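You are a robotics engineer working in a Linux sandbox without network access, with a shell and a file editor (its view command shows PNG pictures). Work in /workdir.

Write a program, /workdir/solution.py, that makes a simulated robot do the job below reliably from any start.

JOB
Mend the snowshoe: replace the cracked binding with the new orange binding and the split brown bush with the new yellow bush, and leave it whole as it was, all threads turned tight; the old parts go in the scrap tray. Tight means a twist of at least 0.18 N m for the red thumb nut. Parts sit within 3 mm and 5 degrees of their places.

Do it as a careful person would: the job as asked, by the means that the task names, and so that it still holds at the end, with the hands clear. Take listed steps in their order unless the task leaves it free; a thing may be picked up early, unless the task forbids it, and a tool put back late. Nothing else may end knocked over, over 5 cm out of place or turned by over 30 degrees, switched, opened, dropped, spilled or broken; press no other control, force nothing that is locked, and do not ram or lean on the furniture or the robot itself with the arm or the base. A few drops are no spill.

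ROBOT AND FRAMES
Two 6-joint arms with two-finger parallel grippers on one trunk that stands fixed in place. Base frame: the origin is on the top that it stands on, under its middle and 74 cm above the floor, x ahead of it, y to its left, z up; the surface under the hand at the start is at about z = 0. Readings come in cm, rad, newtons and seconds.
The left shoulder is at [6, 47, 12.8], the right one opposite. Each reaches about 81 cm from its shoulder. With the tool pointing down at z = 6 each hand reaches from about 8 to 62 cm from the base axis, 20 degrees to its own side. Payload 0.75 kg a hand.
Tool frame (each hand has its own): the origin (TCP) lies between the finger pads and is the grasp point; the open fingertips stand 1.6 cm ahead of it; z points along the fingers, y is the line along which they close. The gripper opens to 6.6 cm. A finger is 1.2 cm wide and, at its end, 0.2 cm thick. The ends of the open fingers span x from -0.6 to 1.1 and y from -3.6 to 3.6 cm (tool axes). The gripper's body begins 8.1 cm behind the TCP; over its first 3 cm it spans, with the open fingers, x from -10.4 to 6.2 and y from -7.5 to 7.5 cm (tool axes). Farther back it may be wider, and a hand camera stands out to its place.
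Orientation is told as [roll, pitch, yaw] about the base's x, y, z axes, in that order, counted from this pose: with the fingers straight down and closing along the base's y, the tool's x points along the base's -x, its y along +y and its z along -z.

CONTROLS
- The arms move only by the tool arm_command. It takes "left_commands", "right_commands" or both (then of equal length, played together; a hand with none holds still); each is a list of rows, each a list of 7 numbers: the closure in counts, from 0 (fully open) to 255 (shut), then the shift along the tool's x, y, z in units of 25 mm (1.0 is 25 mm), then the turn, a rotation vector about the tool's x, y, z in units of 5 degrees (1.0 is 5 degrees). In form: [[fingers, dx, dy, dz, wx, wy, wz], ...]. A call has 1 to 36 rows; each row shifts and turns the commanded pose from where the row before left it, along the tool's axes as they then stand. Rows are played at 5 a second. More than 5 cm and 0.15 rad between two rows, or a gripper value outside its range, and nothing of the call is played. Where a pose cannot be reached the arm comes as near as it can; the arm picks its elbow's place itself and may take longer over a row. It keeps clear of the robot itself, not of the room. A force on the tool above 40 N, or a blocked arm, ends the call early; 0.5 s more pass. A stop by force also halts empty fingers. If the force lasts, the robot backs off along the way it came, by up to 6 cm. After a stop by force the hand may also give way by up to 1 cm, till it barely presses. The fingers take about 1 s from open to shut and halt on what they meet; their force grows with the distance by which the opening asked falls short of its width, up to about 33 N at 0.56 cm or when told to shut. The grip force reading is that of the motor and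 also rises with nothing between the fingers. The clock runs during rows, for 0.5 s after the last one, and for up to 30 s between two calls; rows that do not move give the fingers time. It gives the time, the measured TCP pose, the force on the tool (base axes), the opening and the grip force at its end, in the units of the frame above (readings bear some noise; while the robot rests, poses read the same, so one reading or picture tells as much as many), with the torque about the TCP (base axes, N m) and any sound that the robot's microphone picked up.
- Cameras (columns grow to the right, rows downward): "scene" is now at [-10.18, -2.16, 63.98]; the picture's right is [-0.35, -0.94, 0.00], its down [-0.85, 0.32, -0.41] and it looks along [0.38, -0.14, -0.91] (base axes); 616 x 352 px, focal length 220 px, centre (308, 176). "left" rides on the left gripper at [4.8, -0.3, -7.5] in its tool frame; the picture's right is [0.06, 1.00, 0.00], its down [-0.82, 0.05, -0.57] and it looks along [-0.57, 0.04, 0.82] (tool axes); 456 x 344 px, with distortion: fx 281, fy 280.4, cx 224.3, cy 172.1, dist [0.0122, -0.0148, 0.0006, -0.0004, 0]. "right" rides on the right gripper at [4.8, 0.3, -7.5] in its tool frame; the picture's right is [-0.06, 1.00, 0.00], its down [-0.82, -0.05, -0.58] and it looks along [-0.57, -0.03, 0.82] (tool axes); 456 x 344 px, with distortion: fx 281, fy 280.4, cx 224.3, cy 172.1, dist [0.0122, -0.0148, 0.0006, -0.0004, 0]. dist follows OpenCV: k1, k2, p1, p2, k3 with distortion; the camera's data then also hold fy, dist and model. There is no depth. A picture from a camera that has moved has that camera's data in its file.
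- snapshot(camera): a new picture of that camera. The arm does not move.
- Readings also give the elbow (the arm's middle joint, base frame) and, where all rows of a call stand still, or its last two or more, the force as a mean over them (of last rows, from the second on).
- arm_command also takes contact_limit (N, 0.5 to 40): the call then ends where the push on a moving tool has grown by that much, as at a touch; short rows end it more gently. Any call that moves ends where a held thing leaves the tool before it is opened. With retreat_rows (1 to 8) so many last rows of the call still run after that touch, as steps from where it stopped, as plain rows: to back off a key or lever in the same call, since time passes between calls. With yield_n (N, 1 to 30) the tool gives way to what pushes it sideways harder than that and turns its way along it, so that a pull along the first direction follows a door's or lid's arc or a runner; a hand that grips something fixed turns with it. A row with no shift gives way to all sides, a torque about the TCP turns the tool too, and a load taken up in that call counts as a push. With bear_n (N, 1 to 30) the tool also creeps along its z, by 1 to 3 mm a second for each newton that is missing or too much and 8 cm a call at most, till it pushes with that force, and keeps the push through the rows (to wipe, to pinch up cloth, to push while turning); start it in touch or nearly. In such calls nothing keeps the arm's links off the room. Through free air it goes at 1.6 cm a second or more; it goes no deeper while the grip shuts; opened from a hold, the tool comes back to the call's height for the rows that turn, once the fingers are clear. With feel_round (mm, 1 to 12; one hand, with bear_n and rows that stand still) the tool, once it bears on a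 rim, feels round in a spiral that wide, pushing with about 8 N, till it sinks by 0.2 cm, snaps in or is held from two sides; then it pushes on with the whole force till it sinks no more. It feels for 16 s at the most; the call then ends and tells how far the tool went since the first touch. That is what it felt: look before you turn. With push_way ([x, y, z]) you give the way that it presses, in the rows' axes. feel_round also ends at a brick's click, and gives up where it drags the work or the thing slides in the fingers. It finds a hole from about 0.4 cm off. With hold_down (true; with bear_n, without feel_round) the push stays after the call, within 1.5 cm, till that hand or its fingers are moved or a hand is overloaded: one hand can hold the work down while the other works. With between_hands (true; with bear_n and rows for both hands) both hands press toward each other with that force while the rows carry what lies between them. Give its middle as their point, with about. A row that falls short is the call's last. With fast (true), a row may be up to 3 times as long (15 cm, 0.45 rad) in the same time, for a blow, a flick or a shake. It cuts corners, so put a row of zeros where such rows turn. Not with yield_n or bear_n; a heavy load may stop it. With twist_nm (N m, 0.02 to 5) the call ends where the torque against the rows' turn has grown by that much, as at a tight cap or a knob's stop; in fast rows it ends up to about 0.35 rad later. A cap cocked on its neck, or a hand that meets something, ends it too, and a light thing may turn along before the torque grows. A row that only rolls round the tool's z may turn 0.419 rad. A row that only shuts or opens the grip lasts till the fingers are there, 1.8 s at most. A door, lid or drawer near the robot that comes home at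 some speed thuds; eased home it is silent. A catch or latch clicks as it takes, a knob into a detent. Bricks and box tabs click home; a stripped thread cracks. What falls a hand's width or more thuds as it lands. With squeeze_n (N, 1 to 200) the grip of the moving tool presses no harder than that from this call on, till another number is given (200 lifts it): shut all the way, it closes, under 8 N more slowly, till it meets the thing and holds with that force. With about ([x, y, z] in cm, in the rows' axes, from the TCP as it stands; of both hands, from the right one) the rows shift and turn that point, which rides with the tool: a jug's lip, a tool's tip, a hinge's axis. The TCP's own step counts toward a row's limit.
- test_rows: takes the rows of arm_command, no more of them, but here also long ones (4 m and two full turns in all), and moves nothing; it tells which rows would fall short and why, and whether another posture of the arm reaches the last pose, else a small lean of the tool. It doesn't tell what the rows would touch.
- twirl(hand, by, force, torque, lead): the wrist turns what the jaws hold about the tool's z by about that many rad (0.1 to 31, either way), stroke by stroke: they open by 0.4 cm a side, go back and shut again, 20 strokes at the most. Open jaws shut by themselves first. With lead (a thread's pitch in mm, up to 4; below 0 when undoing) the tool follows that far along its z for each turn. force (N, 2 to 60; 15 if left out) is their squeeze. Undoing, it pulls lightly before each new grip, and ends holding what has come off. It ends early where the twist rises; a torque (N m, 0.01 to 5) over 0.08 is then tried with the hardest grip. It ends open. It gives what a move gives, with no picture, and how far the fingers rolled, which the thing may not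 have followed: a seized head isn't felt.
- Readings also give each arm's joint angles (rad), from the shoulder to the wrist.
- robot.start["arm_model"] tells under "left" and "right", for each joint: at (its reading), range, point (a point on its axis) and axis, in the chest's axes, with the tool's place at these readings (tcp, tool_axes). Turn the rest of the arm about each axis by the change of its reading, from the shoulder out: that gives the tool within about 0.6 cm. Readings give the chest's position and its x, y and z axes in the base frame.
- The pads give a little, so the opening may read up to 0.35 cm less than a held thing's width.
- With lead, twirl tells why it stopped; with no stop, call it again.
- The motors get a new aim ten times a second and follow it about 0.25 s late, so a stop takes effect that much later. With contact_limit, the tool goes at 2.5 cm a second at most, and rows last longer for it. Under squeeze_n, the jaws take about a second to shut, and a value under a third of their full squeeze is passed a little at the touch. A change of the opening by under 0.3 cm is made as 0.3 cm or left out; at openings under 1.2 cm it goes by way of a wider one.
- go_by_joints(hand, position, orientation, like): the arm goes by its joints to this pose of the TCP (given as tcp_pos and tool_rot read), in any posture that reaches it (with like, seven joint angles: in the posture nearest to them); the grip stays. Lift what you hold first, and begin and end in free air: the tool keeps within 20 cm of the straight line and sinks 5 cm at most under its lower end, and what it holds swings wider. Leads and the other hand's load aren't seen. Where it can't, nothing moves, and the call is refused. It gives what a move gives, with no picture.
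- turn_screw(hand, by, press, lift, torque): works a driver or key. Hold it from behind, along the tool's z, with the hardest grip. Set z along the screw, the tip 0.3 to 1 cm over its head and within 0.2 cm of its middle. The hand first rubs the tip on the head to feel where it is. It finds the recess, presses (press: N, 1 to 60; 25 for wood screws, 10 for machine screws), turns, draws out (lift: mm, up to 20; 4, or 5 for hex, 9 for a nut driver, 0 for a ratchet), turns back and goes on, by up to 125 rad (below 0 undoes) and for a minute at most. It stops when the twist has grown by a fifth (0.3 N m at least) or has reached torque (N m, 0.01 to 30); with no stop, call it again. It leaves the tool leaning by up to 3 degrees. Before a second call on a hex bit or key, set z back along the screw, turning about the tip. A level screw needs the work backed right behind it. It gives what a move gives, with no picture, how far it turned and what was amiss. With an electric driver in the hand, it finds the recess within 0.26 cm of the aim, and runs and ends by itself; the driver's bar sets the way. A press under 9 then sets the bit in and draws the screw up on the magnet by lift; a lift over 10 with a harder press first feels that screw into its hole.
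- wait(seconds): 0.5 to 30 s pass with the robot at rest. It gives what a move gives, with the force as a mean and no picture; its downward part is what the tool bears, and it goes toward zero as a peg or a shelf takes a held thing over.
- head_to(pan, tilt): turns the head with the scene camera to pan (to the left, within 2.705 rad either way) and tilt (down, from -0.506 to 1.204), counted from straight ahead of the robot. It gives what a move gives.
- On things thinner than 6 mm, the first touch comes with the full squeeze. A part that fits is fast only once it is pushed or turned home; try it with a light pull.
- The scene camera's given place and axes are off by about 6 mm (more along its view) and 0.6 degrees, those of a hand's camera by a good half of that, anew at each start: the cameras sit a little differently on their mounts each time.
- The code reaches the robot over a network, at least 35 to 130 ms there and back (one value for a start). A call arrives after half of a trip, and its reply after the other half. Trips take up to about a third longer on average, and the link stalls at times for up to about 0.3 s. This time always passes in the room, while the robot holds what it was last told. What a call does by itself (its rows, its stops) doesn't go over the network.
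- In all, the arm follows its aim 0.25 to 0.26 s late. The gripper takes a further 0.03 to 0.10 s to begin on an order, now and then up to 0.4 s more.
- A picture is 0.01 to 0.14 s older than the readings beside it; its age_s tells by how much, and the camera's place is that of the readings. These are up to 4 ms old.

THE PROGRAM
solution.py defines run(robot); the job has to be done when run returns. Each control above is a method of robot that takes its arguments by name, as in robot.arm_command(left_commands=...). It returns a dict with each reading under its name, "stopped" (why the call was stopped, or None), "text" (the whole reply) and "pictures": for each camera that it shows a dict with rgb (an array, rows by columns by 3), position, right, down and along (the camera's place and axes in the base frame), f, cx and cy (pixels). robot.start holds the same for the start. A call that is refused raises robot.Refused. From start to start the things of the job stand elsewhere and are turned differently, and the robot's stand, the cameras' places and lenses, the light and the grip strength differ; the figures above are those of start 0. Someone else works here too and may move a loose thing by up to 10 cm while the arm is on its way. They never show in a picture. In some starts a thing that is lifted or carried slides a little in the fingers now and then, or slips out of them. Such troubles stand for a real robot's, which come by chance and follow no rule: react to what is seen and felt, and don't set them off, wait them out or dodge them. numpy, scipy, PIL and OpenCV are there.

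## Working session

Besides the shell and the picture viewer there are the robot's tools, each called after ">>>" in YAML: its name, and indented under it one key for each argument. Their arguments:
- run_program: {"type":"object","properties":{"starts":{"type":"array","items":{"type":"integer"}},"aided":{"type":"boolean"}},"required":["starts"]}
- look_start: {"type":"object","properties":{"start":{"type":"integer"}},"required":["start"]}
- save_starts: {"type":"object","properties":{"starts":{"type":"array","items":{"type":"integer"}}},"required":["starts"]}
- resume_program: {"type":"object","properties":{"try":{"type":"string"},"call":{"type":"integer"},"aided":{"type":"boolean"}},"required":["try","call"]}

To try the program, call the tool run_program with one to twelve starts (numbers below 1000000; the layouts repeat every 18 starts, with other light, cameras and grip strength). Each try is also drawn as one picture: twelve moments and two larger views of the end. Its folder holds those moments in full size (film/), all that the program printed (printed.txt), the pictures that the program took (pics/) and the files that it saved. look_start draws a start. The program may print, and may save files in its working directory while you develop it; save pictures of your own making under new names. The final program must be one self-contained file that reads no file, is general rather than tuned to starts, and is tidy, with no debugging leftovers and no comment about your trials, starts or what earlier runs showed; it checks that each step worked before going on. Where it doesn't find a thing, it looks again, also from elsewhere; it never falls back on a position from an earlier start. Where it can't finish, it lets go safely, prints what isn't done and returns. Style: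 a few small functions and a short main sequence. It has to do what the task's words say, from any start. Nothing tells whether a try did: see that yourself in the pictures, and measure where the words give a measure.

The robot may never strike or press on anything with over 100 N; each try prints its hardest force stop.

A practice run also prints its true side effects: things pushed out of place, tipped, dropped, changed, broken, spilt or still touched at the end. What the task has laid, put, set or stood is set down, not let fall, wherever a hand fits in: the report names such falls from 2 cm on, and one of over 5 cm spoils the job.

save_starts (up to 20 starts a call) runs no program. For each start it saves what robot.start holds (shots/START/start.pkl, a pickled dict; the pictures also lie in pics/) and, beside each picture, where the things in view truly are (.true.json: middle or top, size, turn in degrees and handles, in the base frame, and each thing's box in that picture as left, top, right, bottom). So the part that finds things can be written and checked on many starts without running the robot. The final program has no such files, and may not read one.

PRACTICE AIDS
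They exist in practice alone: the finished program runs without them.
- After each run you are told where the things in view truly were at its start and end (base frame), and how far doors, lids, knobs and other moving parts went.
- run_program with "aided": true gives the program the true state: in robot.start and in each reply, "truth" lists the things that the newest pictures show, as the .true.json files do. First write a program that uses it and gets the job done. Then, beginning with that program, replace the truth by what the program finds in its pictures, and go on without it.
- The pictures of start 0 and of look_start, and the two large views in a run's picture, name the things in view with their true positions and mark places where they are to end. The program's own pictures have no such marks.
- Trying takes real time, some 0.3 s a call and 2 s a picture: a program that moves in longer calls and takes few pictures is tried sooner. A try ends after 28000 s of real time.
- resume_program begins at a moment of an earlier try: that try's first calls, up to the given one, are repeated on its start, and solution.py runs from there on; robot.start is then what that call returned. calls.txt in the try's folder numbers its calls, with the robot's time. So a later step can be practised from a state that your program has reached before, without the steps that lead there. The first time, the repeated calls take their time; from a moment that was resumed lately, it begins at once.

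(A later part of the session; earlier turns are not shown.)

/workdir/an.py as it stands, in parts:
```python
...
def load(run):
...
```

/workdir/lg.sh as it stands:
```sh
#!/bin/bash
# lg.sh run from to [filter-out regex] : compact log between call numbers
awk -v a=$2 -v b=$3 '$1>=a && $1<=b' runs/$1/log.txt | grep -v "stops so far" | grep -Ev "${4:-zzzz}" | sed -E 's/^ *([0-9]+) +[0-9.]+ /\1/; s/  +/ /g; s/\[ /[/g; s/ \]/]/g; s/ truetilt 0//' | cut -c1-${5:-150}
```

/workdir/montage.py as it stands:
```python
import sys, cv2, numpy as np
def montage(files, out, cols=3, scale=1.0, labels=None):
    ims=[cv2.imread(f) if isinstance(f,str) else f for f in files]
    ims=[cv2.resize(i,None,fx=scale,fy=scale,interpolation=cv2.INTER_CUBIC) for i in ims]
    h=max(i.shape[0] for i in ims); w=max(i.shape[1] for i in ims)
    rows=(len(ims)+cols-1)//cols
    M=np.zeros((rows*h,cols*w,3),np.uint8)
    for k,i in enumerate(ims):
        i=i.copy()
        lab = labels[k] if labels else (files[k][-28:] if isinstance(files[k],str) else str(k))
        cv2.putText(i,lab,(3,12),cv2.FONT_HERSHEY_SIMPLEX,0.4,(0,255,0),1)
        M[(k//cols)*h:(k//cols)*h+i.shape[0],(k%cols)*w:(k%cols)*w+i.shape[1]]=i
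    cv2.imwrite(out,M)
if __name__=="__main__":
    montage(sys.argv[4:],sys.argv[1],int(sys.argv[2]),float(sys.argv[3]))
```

>>> run_program:
  starts: [201,206,212,213,214,215,216,217,218,219,220,221]
  aided: true

```text
start 201: the program ran to its end; ended at 1153 s after 624 calls; force stops 0; side effects: none; picture: runs/034_start201/film.png
truly, at the start (base frame, cm): orange binding middle [16.3, -28.3, 2.7], turned 68.0 degrees; yellow bush middle [37.8, 5.5, 3.1], turned -90.0 degrees; new yellow bush middle [44.9, -3.6, 0.6], turned 21.0 degrees; red thumb nut middle [37.8, 5.5, 4.4], turned -90.0 degrees; red thumb nut middle [26.2, 5.5, 4.4], turned -90.0 degrees; cracked binding middle [32.0, 9.0, 4.7], turned -90.0 degrees; scrap tray top [44.5, 47.5, 0.4], turned -92.0 degrees; blue snowshoe middle [32.0, 10.1, 2.5], turned -90.0 degrees; scrap tray middle [44.5, 47.5, 1.8], turned -92.0 degrees; snowshoe leaflet middle [60.9, 3.9, 13.3], turned -92.0 degrees
truly, at the end (base frame, cm): orange binding middle [31.6, 8.3, 4.7], turned -91.0 degrees; yellow bush middle [37.1, 4.5, 3.1], turned -98.0 degrees; new yellow bush middle [25.6, 4.9, 3.1], turned -31.0 degrees; red thumb nut middle [37.2, 4.5, 4.4], turned 142.0 degrees; red thumb nut middle [25.6, 4.8, 4.4], turned 139.0 degrees; cracked binding middle [44.7, 47.5, 3.1], turned 179.0 degrees; split brown bush middle [50.0, 41.3, 1.0], turned 158.0 degrees; scrap tray top [44.5, 47.5, 0.4], turned -92.0 degrees; scrap tray middle [44.5, 47.5, 1.8], turned -92.0 degrees; blue snowshoe middle [31.5, 9.3, 2.5], turned -91.0 degrees
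Trying again: the new bush is not under the hand.
Trying again: the new bush was only reached at a slant.
done 620 1147.6 0@0 1@39 2@188 3@234 4@257 5@290 6@382 7@593

start 206: the program ran to its end; ended at 98 s after 42 calls; force stops 0; side effects: none; picture: runs/034_start206/film.png
truly, at the start (base frame, cm): orange binding middle [28.2, -47.7, 2.7], turned -71.0 degrees; yellow bush middle [37.8, -14.5, 3.1], turned -90.0 degrees; new yellow bush middle [13.8, -14.8, 0.6], turned 54.0 degrees; red thumb nut middle [37.8, -14.5, 4.4], turned -90.0 degrees; red thumb nut middle [26.2, -14.5, 4.4], turned -90.0 degrees; cracked binding middle [32.0, -11.0, 4.7], turned -90.0 degrees; scrap tray top [31.8, 30.1, 0.4], turned -97.0 degrees; blue snowshoe middle [32.0, -9.9, 2.5], turned -90.0 degrees; snowshoe leaflet middle [62.0, -6.9, 13.3], turned -86.0 degrees; scrap tray middle [31.8, 30.1, 1.8], turned -97.0 degrees
truly, at the end (base frame, cm): orange binding middle [28.2, -47.7, 2.7], turned -71.0 degrees; yellow bush middle [37.8, -14.5, 3.1], turned -90.0 degrees; new yellow bush middle [13.8, -14.8, 0.6], turned 54.0 degrees; red thumb nut middle [37.8, -14.5, 4.4], turned -90.0 degrees; red thumb nut middle [26.2, -14.5, 4.4], turned -90.0 degrees; cracked binding middle [32.0, -11.0, 4.7], turned -90.0 degrees; split brown bush middle [26.2, -14.5, 3.1], turned -90.0 degrees; scrap tray top [31.8, 30.1, 0.4], turned -97.0 degrees; scrap tray middle [31.8, 30.1, 1.8], turned -97.0 degrees; blue snowshoe middle [32.0, -9.9, 2.5], turned -90.0 degrees
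FAILED 37 94.2 Refused('row 1 steps farther than a row can; nothing moved') 0@0
While clearing the hands: row 1 steps farther than a row can; nothing moved.

start 212: the program ran to its end; ended at 1232 s after 674 calls; force stops 0; side effects: none; picture: runs/034_start212/film.png
truly, at the start (base frame, cm): orange binding middle [25.6, -32.2, 2.7], turned -5.0 degrees; yellow bush middle [42.8, 0.5, 3.1], turned -90.0 degrees; new yellow bush middle [19.4, -2.8, 0.6], turned 76.0 degrees; red thumb nut middle [42.8, 0.5, 4.4], turned -90.0 degrees; red thumb nut middle [31.2, 0.5, 4.4], turned -90.0 degrees; cracked binding middle [37.0, 4.0, 4.7], turned -90.0 degrees; split brown bush middle [31.2, 0.5, 3.1], turned -90.0 degrees; scrap tray top [39.3, 44.1, 0.4], turned -102.0 degrees; blue snowshoe middle [37.0, 5.1, 2.5], turned -90.0 degrees; snowshoe leaflet middle [62.4, 6.0, 13.3], turned -92.0 degrees; scrap tray middle [39.3, 44.1, 1.8], turned -102.0 degrees
truly, at the end (base frame, cm): orange binding middle [36.8, 3.3, 4.7], turned -91.0 degrees; yellow bush middle [42.4, -0.3, 3.1], turned -68.0 degrees; new yellow bush middle [30.9, -0.2, 3.1], turned 74.0 degrees; red thumb nut middle [42.5, -0.3, 4.4], turned 154.0 degrees; red thumb nut middle [30.9, -0.1, 4.4], turned 145.0 degrees; cracked binding middle [39.7, 44.2, 3.1], turned 168.0 degrees; split brown bush middle [43.2, 37.0, 1.0], turned 173.0 degrees; scrap tray top [39.3, 44.1, 0.4], turned -102.0 degrees; scrap tray middle [39.3, 44.1, 1.8], turned -102.0 degrees
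Trying again: the nut is not under the hand.
done 670 1226.2 0@0 1@39 2@207 3@272 4@315 5@348 6@406 7@643

start 213: the program ran to its end; ended at 1105 s after 591 calls; force stops 0; side effects: none; picture: runs/034_start213/film.png
truly, at the start (base frame, cm): orange binding middle [35.1, -42.3, 2.7], turned 159.0 degrees; yellow bush middle [42.8, -9.5, 3.1], turned -90.0 degrees; new yellow bush middle [14.5, -18.9, 0.6], turned -56.0 degrees; red thumb nut middle [42.8, -9.5, 4.4], turned -90.0 degrees; red thumb nut middle [31.2, -9.5, 4.4], turned -90.0 degrees; cracked binding middle [37.0, -6.0, 4.7], turned -90.0 degrees; scrap tray top [31.6, 29.8, 0.4], turned -90.0 degrees; blue snowshoe middle [37.0, -4.9, 2.5], turned -90.0 degrees; snowshoe leaflet middle [60.9, -10.6, 13.3], turned -90.0 degrees; scrap tray middle [31.6, 29.8, 1.8], turned -90.0 degrees
truly, at the end (base frame, cm): orange binding middle [37.4, -6.6, 4.7], turned -90.0 degrees; red thumb nut middle [43.3, -10.0, 4.4], turned 139.0 degrees; red thumb nut middle [31.7, -10.0, 4.4], turned 163.0 degrees; cracked binding middle [31.6, 29.9, 3.1], turned -179.0 degrees; split brown bush middle [37.0, 23.8, 1.0], turned -180.0 degrees; scrap tray top [31.6, 29.8, 0.4], turned -90.0 degrees; scrap tray middle [31.6, 29.8, 1.8], turned -90.0 degrees
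done 587 1096.9 0@0 1@39 2@180 3@245 4@287 5@320 6@376 7@581

start 214: the program ran to its end; ended at 1094 s after 618 calls; force stops 0; side effects: none; picture: runs/034_start214/film.png
truly, at the start (base frame, cm): orange binding middle [34.2, -46.2, 2.7], turned 66.0 degrees; yellow bush middle [42.8, -14.5, 3.1], turned -90.0 degrees; new yellow bush middle [19.2, -35.4, 0.6], turned 154.0 degrees; red thumb nut middle [42.8, -14.5, 4.4], turned -90.0 degrees; red thumb nut middle [31.2, -14.5, 4.4], turned -90.0 degrees; cracked binding middle [37.0, -11.0, 4.7], turned -90.0 degrees; split brown bush middle [31.2, -14.5, 3.1], turned -90.0 degrees; scrap tray top [24.5, 26.0, 0.4], turned -89.0 degrees; blue snowshoe middle [37.0, -9.9, 2.5], turned -90.0 degrees; scrap tray middle [24.5, 26.0, 1.8], turned -89.0 degrees; snowshoe leaflet middle [65.9, -7.6, 13.3], turned -87.0 degrees
truly, at the end (base frame, cm): orange binding middle [37.4, -11.6, 4.7], turned -89.0 degrees; red thumb nut middle [43.3, -15.1, 4.4], turned 90.0 degrees; red thumb nut middle [31.7, -15.3, 4.4], turned 155.0 degrees; cracked binding middle [24.5, 26.0, 3.1], turned -180.0 degrees; split brown bush middle [30.2, 20.0, 1.0], turned -179.0 degrees; scrap tray top [24.5, 26.0, 0.4], turned -89.0 degrees; scrap tray middle [24.5, 26.0, 1.8], turned -89.0 degrees; blue snowshoe middle [37.4, -10.6, 2.5], turned -89.0 degrees
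Trying again: the cracked binding slipped out.
Trying again: the nut is not under the hand.
done 614 1086.9 0@0 1@39 2@168 3@236 4@292 5@326 6@385 7@608

start 215: the program ran to its end; ended at 1118 s after 603 calls; force stops 0; side effects: none; picture: runs/034_start215/film.png
truly, at the start (base frame, cm): orange binding middle [44.9, -52.5, 2.7], turned -83.0 degrees; new yellow bush middle [10.8, -19.3, 0.6], turned -137.0 degrees; red thumb nut middle [37.8, -19.5, 4.4], turned -90.0 degrees; red thumb nut middle [26.2, -19.5, 4.4], turned -90.0 degrees; cracked binding middle [32.0, -16.0, 4.7], turned -90.0 degrees; scrap tray top [35.6, 24.4, 0.4], turned -81.0 degrees; scrap tray middle [35.6, 24.4, 1.8], turned -81.0 degrees; blue snowshoe middle [32.0, -14.9, 2.5], turned -90.0 degrees
truly, at the end (base frame, cm): orange binding middle [33.2, -16.5, 4.7], turned -88.0 degrees; red thumb nut middle [39.0, -19.9, 4.4], turned 155.0 degrees; red thumb nut middle [27.4, -20.3, 4.4], turned 142.0 degrees; cracked binding middle [35.6, 24.6, 3.1], turned -171.0 degrees; split brown bush middle [41.9, 19.4, 1.0], turned -175.0 degrees; scrap tray top [35.6, 24.4, 0.4], turned -81.0 degrees; scrap tray middle [35.6, 24.4, 1.8], turned -81.0 degrees; blue snowshoe middle [33.0, -15.5, 2.5], turned -88.0 degrees
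Trying again: the split bush is not under the hand.
done 599 1110.6 0@0 1@39 2@166 3@240 4@281 5@314 6@376 7@593

start 216: the program ran to its end; ended at 1089 s after 599 calls; force stops 0; side effects: none; picture: runs/034_start216/film.png
truly, at the start (base frame, cm): orange binding middle [28.1, -45.4, 2.7], turned -144.0 degrees; yellow bush middle [42.8, -9.5, 3.1], turned -90.0 degrees; new yellow bush middle [20.3, -21.4, 0.6], turned -33.0 degrees; red thumb nut middle [42.8, -9.5, 4.4], turned -90.0 degrees; red thumb nut middle [31.2, -9.5, 4.4], turned -90.0 degrees; cracked binding middle [37.0, -6.0, 4.7], turned -90.0 degrees; split brown bush middle [31.2, -9.5, 3.1], turned -90.0 degrees; scrap tray top [46.1, 32.9, 0.4], turned -98.0 degrees; blue snowshoe middle [37.0, -4.9, 2.5], turned -90.0 degrees; snowshoe leaflet middle [63.0, -14.6, 13.3], turned -76.0 degrees; scrap tray middle [46.1, 32.9, 1.8], turned -98.0 degrees
truly, at the end (base frame, cm): orange binding middle [37.0, -6.5, 4.7], turned -91.0 degrees; red thumb nut middle [42.8, -10.1, 4.4], turned 175.0 degrees; red thumb nut middle [31.2, -9.9, 4.4], turned 163.0 degrees; cracked binding middle [46.7, 32.8, 3.1], turned 172.0 degrees; split brown bush middle [51.4, 26.0, 1.0], turned 171.0 degrees; scrap tray top [46.2, 32.9, 0.4], turned -98.0 degrees; scrap tray middle [46.2, 32.9, 1.8], turned -98.0 degrees
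Trying again: the cracked binding is not under the hand.
done 595 1080.5 0@0 1@41 2@169 3@234 4@286 5@320 6@379 7@589

start 217: the program ran to its end; ended at 1067 s after 580 calls; force stops 0; side effects: none; picture: runs/034_start217/film.png
truly, at the start (base frame, cm): orange binding middle [35.9, -58.0, 2.7], turned 6.0 degrees; new yellow bush middle [46.2, -18.1, 0.6], turned -11.0 degrees; red thumb nut middle [37.8, -19.5, 4.4], turned -90.0 degrees; red thumb nut middle [26.2, -19.5, 4.4], turned -90.0 degrees; cracked binding middle [32.0, -16.0, 4.7], turned -90.0 degrees; scrap tray top [33.6, 22.8, 0.4], turned -100.0 degrees; scrap tray middle [33.6, 22.8, 1.8], turned -100.0 degrees; blue snowshoe middle [32.0, -14.9, 2.5], turned -90.0 degrees; snowshoe leaflet middle [61.0, -19.0, 13.3], turned -94.0 degrees
truly, at the end (base frame, cm): orange binding middle [32.3, -16.5, 4.7], turned -90.0 degrees; red thumb nut middle [38.1, -20.1, 4.4], turned 159.0 degrees; red thumb nut middle [26.5, -20.1, 4.4], turned 157.0 degrees; cracked binding middle [33.6, 23.1, 3.1], turned 170.0 degrees; split brown bush middle [38.1, 16.1, 1.0], turned 170.0 degrees; scrap tray top [33.6, 22.8, 0.4], turned -100.0 degrees; scrap tray middle [33.6, 22.8, 1.8], turned -100.0 degrees; blue snowshoe middle [32.3, -15.5, 2.5], turned -90.0 degrees; snowshoe leaflet middle [61.0, -19.0, 13.3], turned -94.0 degrees
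done 576 1060.6 0@0 1@39 2@170 3@234 4@277 5@310 6@369 7@570

start 218: the program ran to its end; ended at 649 s after 336 calls; force stops 0; side effects: none; picture: runs/034_start218/film.png
truly, at the start (base frame, cm): orange binding middle [26.5, -58.2, 2.7], turned -52.0 degrees; yellow bush middle [42.8, -19.5, 3.1], turned -90.0 degrees; new yellow bush middle [22.4, -24.6, 0.6], turned -171.0 degrees; red thumb nut middle [42.8, -19.5, 4.4], turned -90.0 degrees; red thumb nut middle [31.2, -19.5, 4.4], turned -90.0 degrees; cracked binding middle [37.0, -16.0, 4.7], turned -90.0 degrees; split brown bush middle [31.2, -19.5, 3.1], turned -90.0 degrees; scrap tray top [31.0, 22.2, 0.4], turned -83.0 degrees; scrap tray middle [31.0, 22.2, 1.8], turned -83.0 degrees; blue snowshoe middle [37.0, -14.9, 2.5], turned -90.0 degrees; snowshoe leaflet middle [63.5, -15.1, 13.3], turned -95.0 degrees
truly, at the end (base frame, cm): orange binding middle [26.5, -58.2, 2.7], turned -52.0 degrees; yellow bush middle [27.0, -36.1, 0.6], turned -90.0 degrees; new yellow bush middle [22.4, -24.6, 0.6], turned -171.0 degrees; red thumb nut middle [16.4, -26.6, 0.8], turned -156.0 degrees; red thumb nut middle [22.6, -30.9, 0.8], turned 179.0 degrees; cracked binding middle [31.0, 22.2, 3.1], turned -174.0 degrees; split brown bush middle [37.1, 16.8, 1.0], turned -174.0 degrees; scrap tray top [31.0, 22.2, 0.4], turned -83.0 degrees; scrap tray middle [31.0, 22.2, 1.8], turned -83.0 degrees; blue snowshoe middle [37.3, -15.0, 2.5], turned -90.0 degrees
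Trying again: the orange binding is not under the hand.
Trying again: the jaws did not shut on the orange binding.
Trying again: the jaws did not shut on the orange binding.
FAILED 330 632.4 Missed('the jaws did not shut on the orange binding') 0@0 1@39 2@168 3@231 4@272

start 219: the program ran to its end; ended at 1159 s after 636 calls; force stops 0; side effects: none; picture: runs/034_start219/film.png
truly, at the start (base frame, cm): orange binding middle [16.3, -28.3, 2.7], turned 68.0 degrees; yellow bush middle [37.8, 5.5, 3.1], turned -90.0 degrees; new yellow bush middle [44.9, -3.6, 0.6], turned 21.0 degrees; red thumb nut middle [37.8, 5.5, 4.4], turned -90.0 degrees; red thumb nut middle [26.2, 5.5, 4.4], turned -90.0 degrees; cracked binding middle [32.0, 9.0, 4.7], turned -90.0 degrees; scrap tray top [44.5, 47.5, 0.4], turned -92.0 degrees; blue snowshoe middle [32.0, 10.1, 2.5], turned -90.0 degrees; snowshoe leaflet middle [60.9, 3.9, 13.3], turned -92.0 degrees; scrap tray middle [44.5, 47.5, 1.8], turned -92.0 degrees
truly, at the end (base frame, cm): orange binding middle [32.1, 8.1, 4.7], turned -91.0 degrees; yellow bush middle [37.8, 4.5, 3.1], turned -87.0 degrees; new yellow bush middle [26.1, 4.6, 3.1], turned -159.0 degrees; red thumb nut middle [37.7, 4.4, 4.4], turned 151.0 degrees; red thumb nut middle [26.1, 4.7, 4.4], turned 139.0 degrees; cracked binding middle [45.0, 47.7, 3.1], turned 178.0 degrees; split brown bush middle [50.0, 41.3, 1.0], turned 178.0 degrees; scrap tray top [44.5, 47.5, 0.4], turned -92.0 degrees; scrap tray middle [44.5, 47.5, 1.8], turned -92.0 degrees; blue snowshoe middle [32.0, 9.2, 2.5], turned -91.0 degrees
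done 632 1153.5 0@0 1@39 2@199 3@245 4@269 5@308 6@366 7@607

start 220: the program ran to its end; ended at 1002 s after 557 calls; force stops 0; side effects: none; picture: runs/034_start220/film.png
truly, at the start (base frame, cm): orange binding middle [37.4, -38.3, 2.7], turned -79.0 degrees; yellow bush middle [37.8, -4.5, 3.1], turned -90.0 degrees; new yellow bush middle [15.1, -24.5, 0.6], turned 57.0 degrees; red thumb nut middle [37.8, -4.5, 4.4], turned -90.0 degrees; red thumb nut middle [26.2, -4.5, 4.4], turned -90.0 degrees; cracked binding middle [32.0, -1.0, 4.7], turned -90.0 degrees; scrap tray top [32.6, 40.2, 0.4], turned -104.0 degrees; blue snowshoe middle [32.0, 0.1, 2.5], turned -90.0 degrees; snowshoe leaflet middle [57.6, 4.2, 13.3], turned -90.0 degrees; scrap tray middle [32.6, 40.2, 1.8], turned -104.0 degrees
truly, at the end (base frame, cm): orange binding middle [32.3, -1.4, 4.7], turned -90.0 degrees; red thumb nut middle [38.2, -4.9, 4.4], turned 163.0 degrees; red thumb nut middle [26.6, -5.0, 4.4], turned 137.0 degrees; cracked binding middle [33.1, 40.3, 3.1], turned 166.0 degrees; split brown bush middle [37.0, 33.2, 1.0], turned 166.0 degrees; scrap tray top [32.6, 40.2, 0.4], turned -104.0 degrees; scrap tray middle [32.6, 40.2, 1.8], turned -104.0 degrees
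done 553 992.9 0@0 1@39 2@177 3@223 4@248 5@283 6@340 7@547

start 221: the program ran to its end; ended at 1104 s after 603 calls; force stops 0; side effects: none; picture: runs/034_start221/film.png
truly, at the start (base frame, cm): orange binding middle [30.1, -40.8, 2.7], turned 22.0 degrees; yellow bush middle [42.8, -9.5, 3.1], turned -90.0 degrees; new yellow bush middle [20.1, -9.9, 0.6], turned -170.0 degrees; red thumb nut middle [42.8, -9.5, 4.4], turned -90.0 degrees; red thumb nut middle [31.2, -9.5, 4.4], turned -90.0 degrees; cracked binding middle [37.0, -6.0, 4.7], turned -90.0 degrees; split brown bush middle [31.2, -9.5, 3.1], turned -90.0 degrees; scrap tray top [36.1, 32.3, 0.4], turned -82.0 degrees; blue snowshoe middle [37.0, -4.9, 2.5], turned -90.0 degrees; snowshoe leaflet middle [65.7, 5.8, 13.3], turned -93.0 degrees; scrap tray middle [36.1, 32.3, 1.8], turned -82.0 degrees
truly, at the end (base frame, cm): orange binding middle [37.8, -6.5, 4.7], turned -89.0 degrees; red thumb nut middle [43.6, -9.9, 4.4], turned 166.0 degrees; red thumb nut middle [32.0, -10.0, 4.4], turned 161.0 degrees; cracked binding middle [36.0, 32.4, 3.1], turned -172.0 degrees; split brown bush middle [42.4, 27.2, 1.0], turned 165.0 degrees; scrap tray top [36.1, 32.3, 0.4], turned -82.0 degrees; scrap tray middle [36.1, 32.3, 1.8], turned -82.0 degrees
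Trying again: the split bush is not under the hand.
done 599 1095.8 0@0 1@39 2@178 3@252 4@295 5@328 6@384 7@593
```

```bash
cd /workdir; ./lg.sh 034_start206 28 45 zzzz 170; tail -22 runs/034_start206/log.txt | grep File; echo; ./lg.sh 034_start218 272 305 zzzz 170
```

```text
28 search snowshoe r3 0.43 [32.7 -13.36 0.02]
28 fit snowshoe 0.17 [32.91 -14.17 -0.1] [0.9 -0.1 0.6] err [9.1 3.3 -1.]
28 adjust 0.32 [32.77 -14.1 0.]
29 mv l [32.92 1.9 16.95] tilt[0.5 -17.] q5=0.70 e=[-2 -38 6 -5 -1 -2] Fz=3.5 Tz=-0.08 gap=6.6 miss [1.8 -0. -0.5]
30 search snowshoe r3 0.50 [32.85 -12.32 -0.02]
30 fit snowshoe 0.28 [32.78 -13.89 -0.27] [1.4 0.1 -0.1] err [7.8 6.1 -2.7]
30 adjust 0.28 [32.82 -14.17 0.]
31 mv l [24.82 1.8 10.93] tilt[0.2 0.] q5=-0.30 e=[-2 2 5 1 5 -2] Fz=2.8 Tz=-0.04 gap=6.6 miss [0.6 0. -0.7]
32 search snowshoe r3 0.53 [33.15 -13.53 0.01]
32 fit snowshoe 0.20 [32.89 -14.17 -0.07] [0.4 -0.3 0.4] err [8.9 3.3 -0.7]
32 adjust 0.29 [32.87 -14.22 0.]
33 mv l [33.92 46.98 24.49] tilt[-0.4 -0.8] q5=0.09 e=[-2 -23 2 3 5 -3] Fz=3.9 Tz=-0.03 gap=6.6 miss [-0.8 -0.2 -3.1]
33 sight_shoe right
34 mv r [25.2 -14.41 13.2] tilt[0.1 0.] q5=1.01 e=[6 3 -8 0 -6 8] Fz=-1.0 Tz=0.0 gap=6.6 miss [3.3 -1.6 2.]
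35 fit snowshoe 0.26 [32.85 -14.2 0.02] [0. 0. 0.2] err [8.5 3. 0.2]
35 find right new bush
36 !! right hand out of reach, approached as far as the arm can: row 12 (row 12: the arm would meet the robot's body; short by 0.8 cm and 0.052 rad)
36 mv r [5.7 -4.14 14.3] tilt[0.1 -0.2] q5=0.28 e=[91 27 -57 3 24 -125] Fz=-3.2 Tz=0.0 gap=6.6 miss [99.3 -8.4 -7.]
37 search new bush r2.5 0.38 [-6.73 3.83 0.]
37 search new bush r14 0.38 [-6.73 3.83 0.]
37 raised Refused('row 1 steps farther than a row can; nothing moved')
37 Traceback (most recent call last):
37 put_aside left
39 mv l [34.01 47.05 24.69] tilt[-0. -0.3] q5=0.08 e=[-4 -22 -12 5 5 -4] Fz=-8.7 Tz=-0.02 gap=4.51 miss [0.1 0.5 -1.1]
39 put_aside right
  File "/workdir/core.py", line 138, in move
  File "/workdir/core.py", line 129, in follow
  File "/workdir/core.py", line 107, in play
  File "/workdir/core.py", line 91, in send
  File "/workdir/dev.py", line 13, in f

272 mv l [33.91 46.92 24.57] tilt[-0.3 -0.2] q5=-0.01 e=[2 1 -14 6 5 -3] Fz=-9.3 Tz=-0.01 gap=6.61 miss [-0.9 -0.8 -2.3]
272 ===== 4 fit_new_binding
272 mount orange binding
272 pin_shoe
273 mv l [36.66 2.14 11.1] tilt[0.3 0.1] q5=-2.55 e=[-2 0 -4 0 1 -3] Fz=-5.5 Tz=0.0 gap=6.61 miss [1.9 -0.6 1.]
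275 mv l [36.5 2.2 3.88] tilt[-0.2 0.1] q5=-2.55 e=[-3 1 9 -2 -7 1] Fz=5.7 Tz=0.0 gap=4.49 miss [0.3 0. 0.3]
276 mv l [36.58 2.18 2.87] tilt[0.2 -0.1] q5=-2.56 e=[-3 9 15 0 -16 2] Fz=15.5 Tz=0.01 gap=4.44 miss [1.1 -0.2 6.2]
276 sight_shoe right
277 mv r [28.7 -19.64 13.2] tilt[0.1 0.4] q5=0.91 e=[3 1 -6 -4 -4 4] Fz=-0.9 Tz=0.1 gap=4.52 miss [1.9 1.7 2.]
279 fit snowshoe 0.27 [36.51 -19.83 -0.02] [0. 0. 0.1] err [-8.7 -2.3 -0.2]
279 grasp right orange binding
279 find right orange binding
280 mv r [23.63 -58.97 14.78] tilt[-0.4 0.9] q5=0.03 e=[-2 -21 5 -6 2 -1] Fz=1.1 Tz=-0.02 gap=6.61 miss [0.1 1.9 -2.2]
281 search orange binding r14 0.58 [27.8 -61.42 -2.53]
281 fit orange binding 0.29 [27.8 -61.1 -0.12] [0. 0. -142.2] err [-8.5 -1.5 -1.2]
282 mv r [30.6 -65.28 10.89] tilt[-0. 0.1] q5=1.87 e=[-2 3 -13 -3 -3 4] Fz=-0.8 Tz=0.01 gap=6.61 miss [-1.5 1.1 -1.1]
284 mv r [30.78 -65.4 7.42] tilt[-0.2 0.1] q5=1.88 e=[2 1 7 -3 -6 2] Fz=6.4 Tz=-0.02 gap=4.49 miss [0.3 -0. 0.4]
285 fit orange binding 0.15 [27.67 -61.14 -0.05] [0. 0. -142.4] err [-9.8 -1.8 -0.5]
285 raised Missed('the orange binding is not under the hand')
285 put_aside right
286 pin_shoe
286 sight_shoe right
287 mv r [30.72 -65.28 10.89] tilt[-0.1 0.1] q5=1.88 e=[0 -23 -13 -3 6 0] Fz=-9.7 Tz=-0.01 gap=4.49 miss [-0.6 1.2 -1.1]
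288 mv r [28.63 -20.01 12.82] tilt[0.2 -0.7] q5=0.91 e=[2 0 -10 9 3 -4] Fz=-3.3 Tz=-0.01 gap=4.49 miss [1.2 -1.7 -1.8]
290 fit snowshoe 0.28 [36.52 -19.85 -0.03] [0. 0. 0.1] err [-8.6 -2.5 -0.3]
290 grasp right orange binding
290 find right orange binding
291 mv r [23.69 -59.12 14.93] tilt[0.5 0.2] q5=0.03 e=[-2 -17 5 -1 7 -2] Fz=1.3 Tz=0.0 gap=6.61 miss [1.5 0.9 -0.7]
292 search orange binding r14 0.59 [27.17 -61. -2.49]
292 fit orange binding 0.33 [27.77 -61.08 -0.05] [0. 0. -142.5] err [-8.8 -1.2 -0.5]
293 mv r [30.73 -65.41 11.09] tilt[0.1 -0.1] q5=1.88 e=[-2 2 -9 -2 -5 2] Fz=-1.0 Tz=0.01 gap=6.61 miss [0.3 -0.3 0.9]
295 mv r [30.82 -65.36 7.43] tilt[0. 0.] q5=1.88 e=[1 1 6 -3 -4 -1] Fz=7.3 Tz=-0.02 gap=4.49 miss [1.2 0.2 -0.2]
296 fit orange binding 0.17 [27.69 -61.13 -0.04] [0. 0. -142.4] err [-9.7 -1.7 -0.4]
297 mv r [30.64 -65.46 5.94] tilt[-0.2 0.2] q5=1.87 e=[-2 0 7 -3 -6 -2] Fz=7.2 Tz=-0.05 gap=4.49 miss [0.2 -0.3 -0.2]
299 shut r [30.71 -65.39 5.96] tilt[-0.1 0.3] q5=1.87 e=[-2 -11 -2 -3 1 -2] Fz=-2.2 Tz=0.0 gap=0.0
300 raised Missed('the jaws did not shut on the orange binding')
300 put_aside right
301 pin_shoe
301 sight_shoe right
302 mv r [30.7 -65.44 10.94] tilt[0.1 0.2] q5=1.87 e=[0 -24 -11 -3 6 4] Fz=-9.6 Tz=-0.03 gap=4.55 miss [0.2 0.4 -0.6]
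303 mv r [28.53 -20.07 12.85] tilt[0.1 -0.7] q5=0.91 e=[2 1 -11 1 3 -3] Fz=-5.2 Tz=-0.03 gap=4.55 miss [0.2 -2.1 -1.5]
305 fit snowshoe 0.28 [36.5 -19.84 -0.03] [0. 0. 0.] err [-8.8 -2.4 -0.3]
305 grasp right orange binding
305 find right orange binding
```

```bash
cd /workdir && head -9 runs/034_start206/log.txt | cut -c1-120; head -9 runs/034_start218/log.txt | grep search| cut -c1-120;  grep -m4 "orange" runs/034_start218/log.txt | cut -c1-120; python3 - <<'E'
import pickle
log,_=pickle.load(open('runs/034_start206/log.pkl','rb'))
for n,name,k,r in log:
    if n==36: print(len(k['right_commands']));print([l for l in r['text'].split('\n') if not l.startswith(('left_','right_'))],r['stopped'])
from montage import *
montage(['runs/034_start206/pics/004_scene.png','runs/034_start218/pics/004_scene.png'],'tmp.png',2,1.3)
E
grep -h "out of reach\|short by" runs/0*/log.txt | cut -c13-260 | sort | uniq | head
```

```text
   0    0.0  ===== 0 get_bearings
   0    0.0  survey snowshoe scrap tray orange binding new bush
   1    5.2    mv l [33.71 46.98 25.13] tilt[-0.4 -0.2] q5=0.00 e=[  1 -21   9  -1  -3   1] Fz=5.5 Tz=0.03 gap=6.6 miss 
   2    7.7    mv r [ 33.9  -46.91  24.67] tilt[-0. -0.] q5=0.00 e=[ -3 -21   3   2   6  -3] Fz=4.6 Tz=-0.07 gap=6.6 mis
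   4    9.0    search snowshoe r25 0.96 [ 31.46 -14.95  -0.01]
   4    9.0    search scrap tray r30 1.00 [31.96 30.64 -0.13]
   4    9.0    search orange binding r35 0.97 [ 28.76 -51.38   0.3 ]
   4    9.0    search new bush r35 0.63 [-5.83  3.52  0.  ]
   4    9.0  calibrate
   4    5.6    search snowshoe r25 0.89 [ 37.09 -19.68  -0.01]
   4    5.6    search scrap tray r30 1.00 [31.25 22.59  0.11]
   4    5.6    search orange binding r35 0.72 [ 28.5  -61.45  -2.51]
   4    5.6    search new bush r35 1.00 [ 22.36 -25.04   0.  ]
   0    0.0  survey snowshoe scrap tray orange binding new bush
   4    5.6    search orange binding r35 0.72 [ 28.5  -61.45  -2.51]
  37   88.3  find right orange binding
  39   92.2    search orange binding r14 0.62 [ 27.34 -60.99  -2.52]
18
['time_s: 94.2', "right hand out of reach, approached as far as the arm can: row 12 (row 12: the arm would meet the robot's body; short by 0.8 cm and 0.052 rad)", "right joints allow a turn about the tool's z of: [2.793, -0.873]", 'chest position: [0.01, 0.02, 12.79]', 'chest axes: [[1.0, 0.0, 0.0], [0.0, 1.0, 0.0], [0.0, 0.0, 1.0]]', 'head pan, tilt: [0.0, 1.098]'] None
     !! right hand out of reach, approached as far as the arm can: row 3 (row 3: the arm would meet the robot's body; short by 0.4 cm and 0.0 rad)
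     !! right hand out of reach, approached as far as the arm can: row 3 (row 3: the arm would meet the robot's body; short by 0.5 cm and 0.0 rad)
     !! right hand out of reach, approached as far as the arm can: row 4 (row 4: the arm would meet the robot's body; short by 0.4 cm and 0.0 rad)
     !! right hand out of reach, approached as far as the arm can: row 4 (row 4: the arm would meet the robot's body; short by 0.5 cm and 0.0 rad)
     !! right hand out of reach, approached as far as the arm can: row 8 (row 8: the arm would meet the robot's body; short by 0.5 cm and 0.0 rad)
     !! right hand out of reach, approached as far as the arm can: row 8 (row 8: the arm would meet the robot's body; short by 0.7 cm and 0.0 rad)
   !! right hand out of reach, approached as far as the arm can: row 12 (row 12: the arm would meet the robot's body; short by 0.8 cm and 0.052 rad)[ WARN:0@0.014] global loadsave.cpp:275 findDecoder imread_('runs/034_start206/pics/004_scene.png'): can't open/read file: check file path/integrity
[ WARN:0@0.014] global loadsave.cpp:275 findDecoder imread_('runs/034_start218/pics/004_scene.png'): can't open/read file: check file path/integrity
Traceback (most recent call last):
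  File "<stdin>", line 6, in <module>
  File "/workdir/montage.py", line 4, in montage
    ims=[cv2.resize(i,None,fx=scale,fy=scale,interpolation=cv2.INTER_CUBIC) for i in ims]
         ~~~~~~~~~~^^^^^^^^^^^^^^^^^^^^^^^^^^^^^^^^^^^^^^^^^^^^^^^^^^^^^^^^
cv2.error: OpenCV(4.12.0) /io/opencv/modules/imgproc/src/resize.cpp:4208: error: (-215:Assertion failed) !ssize.empty() in function 'resize'
```

View /workdir/tmp.png

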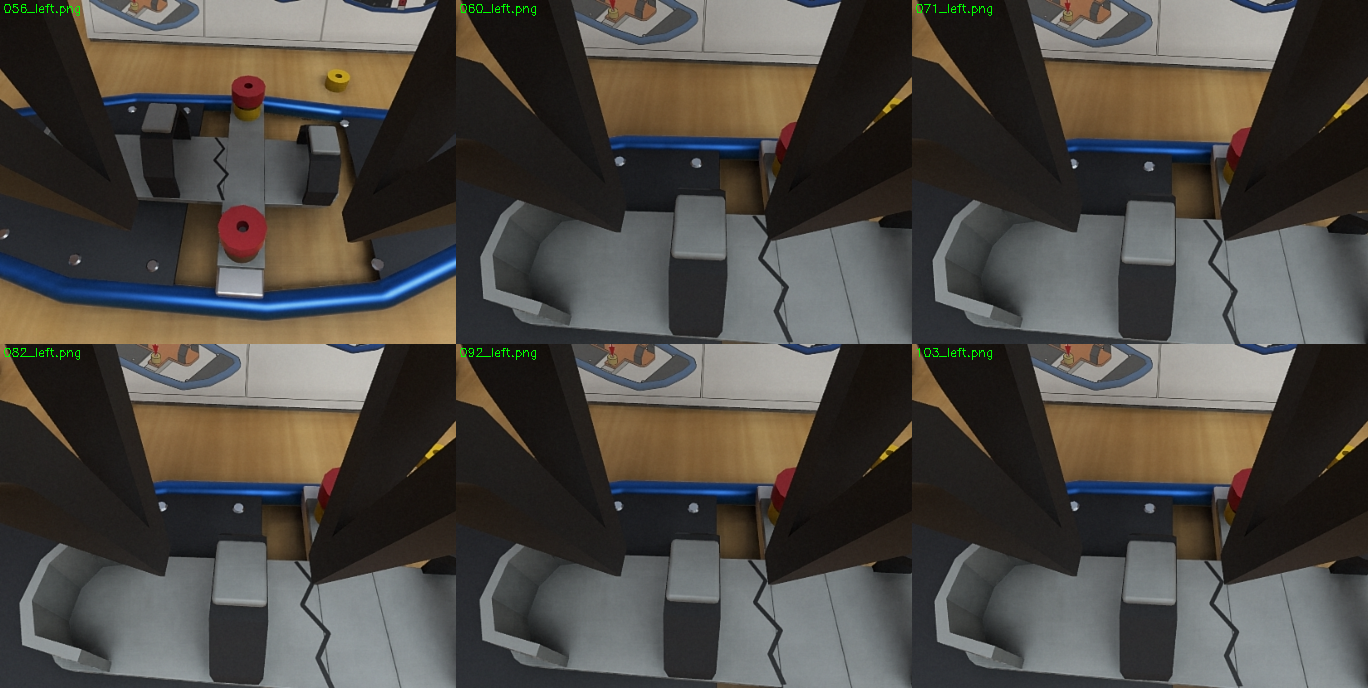

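```bash
cd /workdir && python3 - <<'E'
from montage import *
import glob
fs=[sorted(glob.glob(f'runs/{r}/pics/*scene.png'))[-1] for r in('034_start206','034_start218')];print(fs)
montage(fs,'tmp.png',2,1.3)
E
grep -l "out of reach" runs/0*/log.txt; grep -h -A2 "out of reach" runs/028*/log.txt | cut -c1-150 | head -12
```

```text
['runs/034_start206/pics/005_scene.png', 'runs/034_start218/pics/005_scene.png']
runs/028_start121/log.txt
runs/034_start206/log.txt
 448  819.7      !! right hand out of reach, approached as far as the arm can: row 8 (row 8: the arm would meet the robot's body; short by 0.7 cm and 
 448  819.7      !! stops so far: 1, the hardest at 40 N
 448  819.7      mv r [ 18.37 -35.5    4.39] tilt[0.2 0.1] q5=0.72 e=[  1  11  12  -2 -20   1] Fz=7.2 Tz=-0.05 gap=4.51 miss [0.8 1.2 8.6]
--
 450  820.9      !! right hand out of reach, approached as far as the arm can: row 3 (row 3: the arm would meet the robot's body; short by 0.5 cm and 
 450  820.9      !! stops so far: 1, the hardest at 40 N
 450  820.9      mv r [ 18.32 -35.52   4.27] tilt[0.2 0.1] q5=0.72 e=[  0  31  21   3 -50  -4] Fz=8.4 Tz=-0.02 gap=4.51 miss [ 0.6  0.5 22.1]
 451  822.2      !! right hand out of reach, approached as far as the arm can: row 4 (row 4: the arm would meet the robot's body; short by 0.4 cm and 
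 451  822.2      !! stops so far: 1, the hardest at 40 N
 451  822.2      mv r [ 18.27 -35.54   4.28] tilt[0.  0.1] q5=0.72 e=[ -2  32  20   2 -51  -2] Fz=7.8 Tz=-0.05 gap=4.51 miss [ 0.1  0.3 22.2]
 452  823.6      !! right hand out of reach, approached as far as the arm can: row 4 (row 4: the arm would meet the robot's body; short by 0.4 cm and 
 452  823.6      !! stops so far: 1, the hardest at 40 N
```

View /workdir/tmp.png

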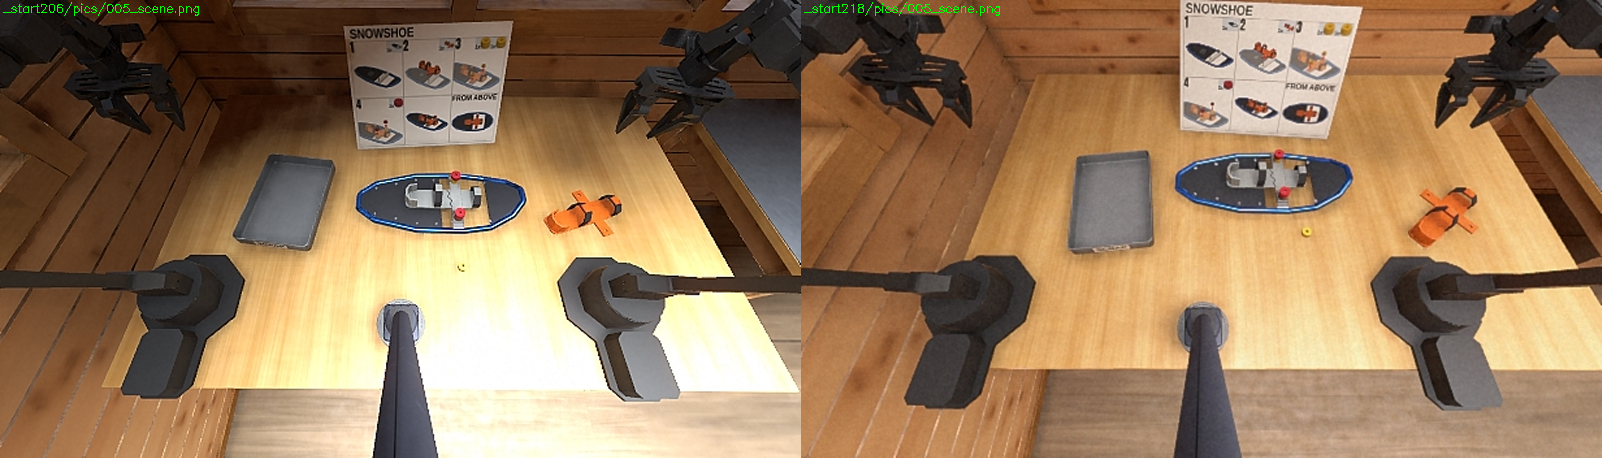

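```bash
cd /workdir && cat > solution.py <<'E'
def run(robot):
    def show(r): print(r['right_tcp_pos'],r['right_tool_rot'],[l[:90] for l in r['text'].split('\n') if 'reach' in l or 'measured' in l])
    show(robot.start)
    for rows in ([[0,0,0,0,0,0,0]]*2,[[0,0,-1,0,0,0,0],[0]*7],[[0,0,-1,0,0,0,0],[0]*7],[[0,-1,0,0,0,0,0],[0]*7]):
        show(robot.arm_command(right_commands=rows))
E
```

```text
(no output)
```

>>> resume_program:
  try: "034_start206"
  call: 36
  aided: true

```text
start 206: the program ran to its end; ended at 98 s after 4 calls; force stops 0; side effects: none; picture: runs/035_start206/film.png
truly, at the start (base frame, cm): orange binding middle [28.2, -47.7, 2.7], turned -71.0 degrees; yellow bush middle [37.8, -14.5, 3.1], turned -90.0 degrees; new yellow bush middle [13.8, -14.8, 0.6], turned 54.0 degrees; red thumb nut middle [37.8, -14.5, 4.4], turned -90.0 degrees; red thumb nut middle [26.2, -14.5, 4.4], turned -90.0 degrees; cracked binding middle [32.0, -11.0, 4.7], turned -90.0 degrees; scrap tray top [31.8, 30.1, 0.4], turned -97.0 degrees; blue snowshoe middle [32.0, -9.9, 2.5], turned -90.0 degrees; snowshoe leaflet middle [62.0, -6.9, 13.3], turned -86.0 degrees; scrap tray middle [31.8, 30.1, 1.8], turned -97.0 degrees
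truly, at the end (base frame, cm): orange binding middle [28.2, -47.7, 2.7], turned -71.0 degrees; yellow bush middle [37.8, -14.5, 3.1], turned -90.0 degrees; new yellow bush middle [13.8, -14.8, 0.6], turned 54.0 degrees; red thumb nut middle [37.8, -14.5, 4.4], turned -90.0 degrees; cracked binding middle [32.0, -11.0, 4.7], turned -90.0 degrees; scrap tray top [31.8, 30.1, 0.4], turned -97.0 degrees; blue snowshoe middle [32.0, -9.9, 2.5], turned -90.0 degrees; scrap tray middle [31.8, 30.1, 1.8], turned -97.0 degrees
[6.15, -4.54, 13.84] [-0.124, 0.002, 1.363] ['right hand out of reach, approached as far as the arm can: row 12 (row 12: the arm would m']
[6.08, -4.55, 13.84] [-0.124, 0.002, 1.365] []
[8.29, -4.78, 13.59] [-0.128, 0.014, 1.368] []
[10.64, -5.28, 13.18] [-0.127, 0.029, 1.369] []
[11.14, -3.24, 14.3] [-0.124, 0.002, 1.37] []
```

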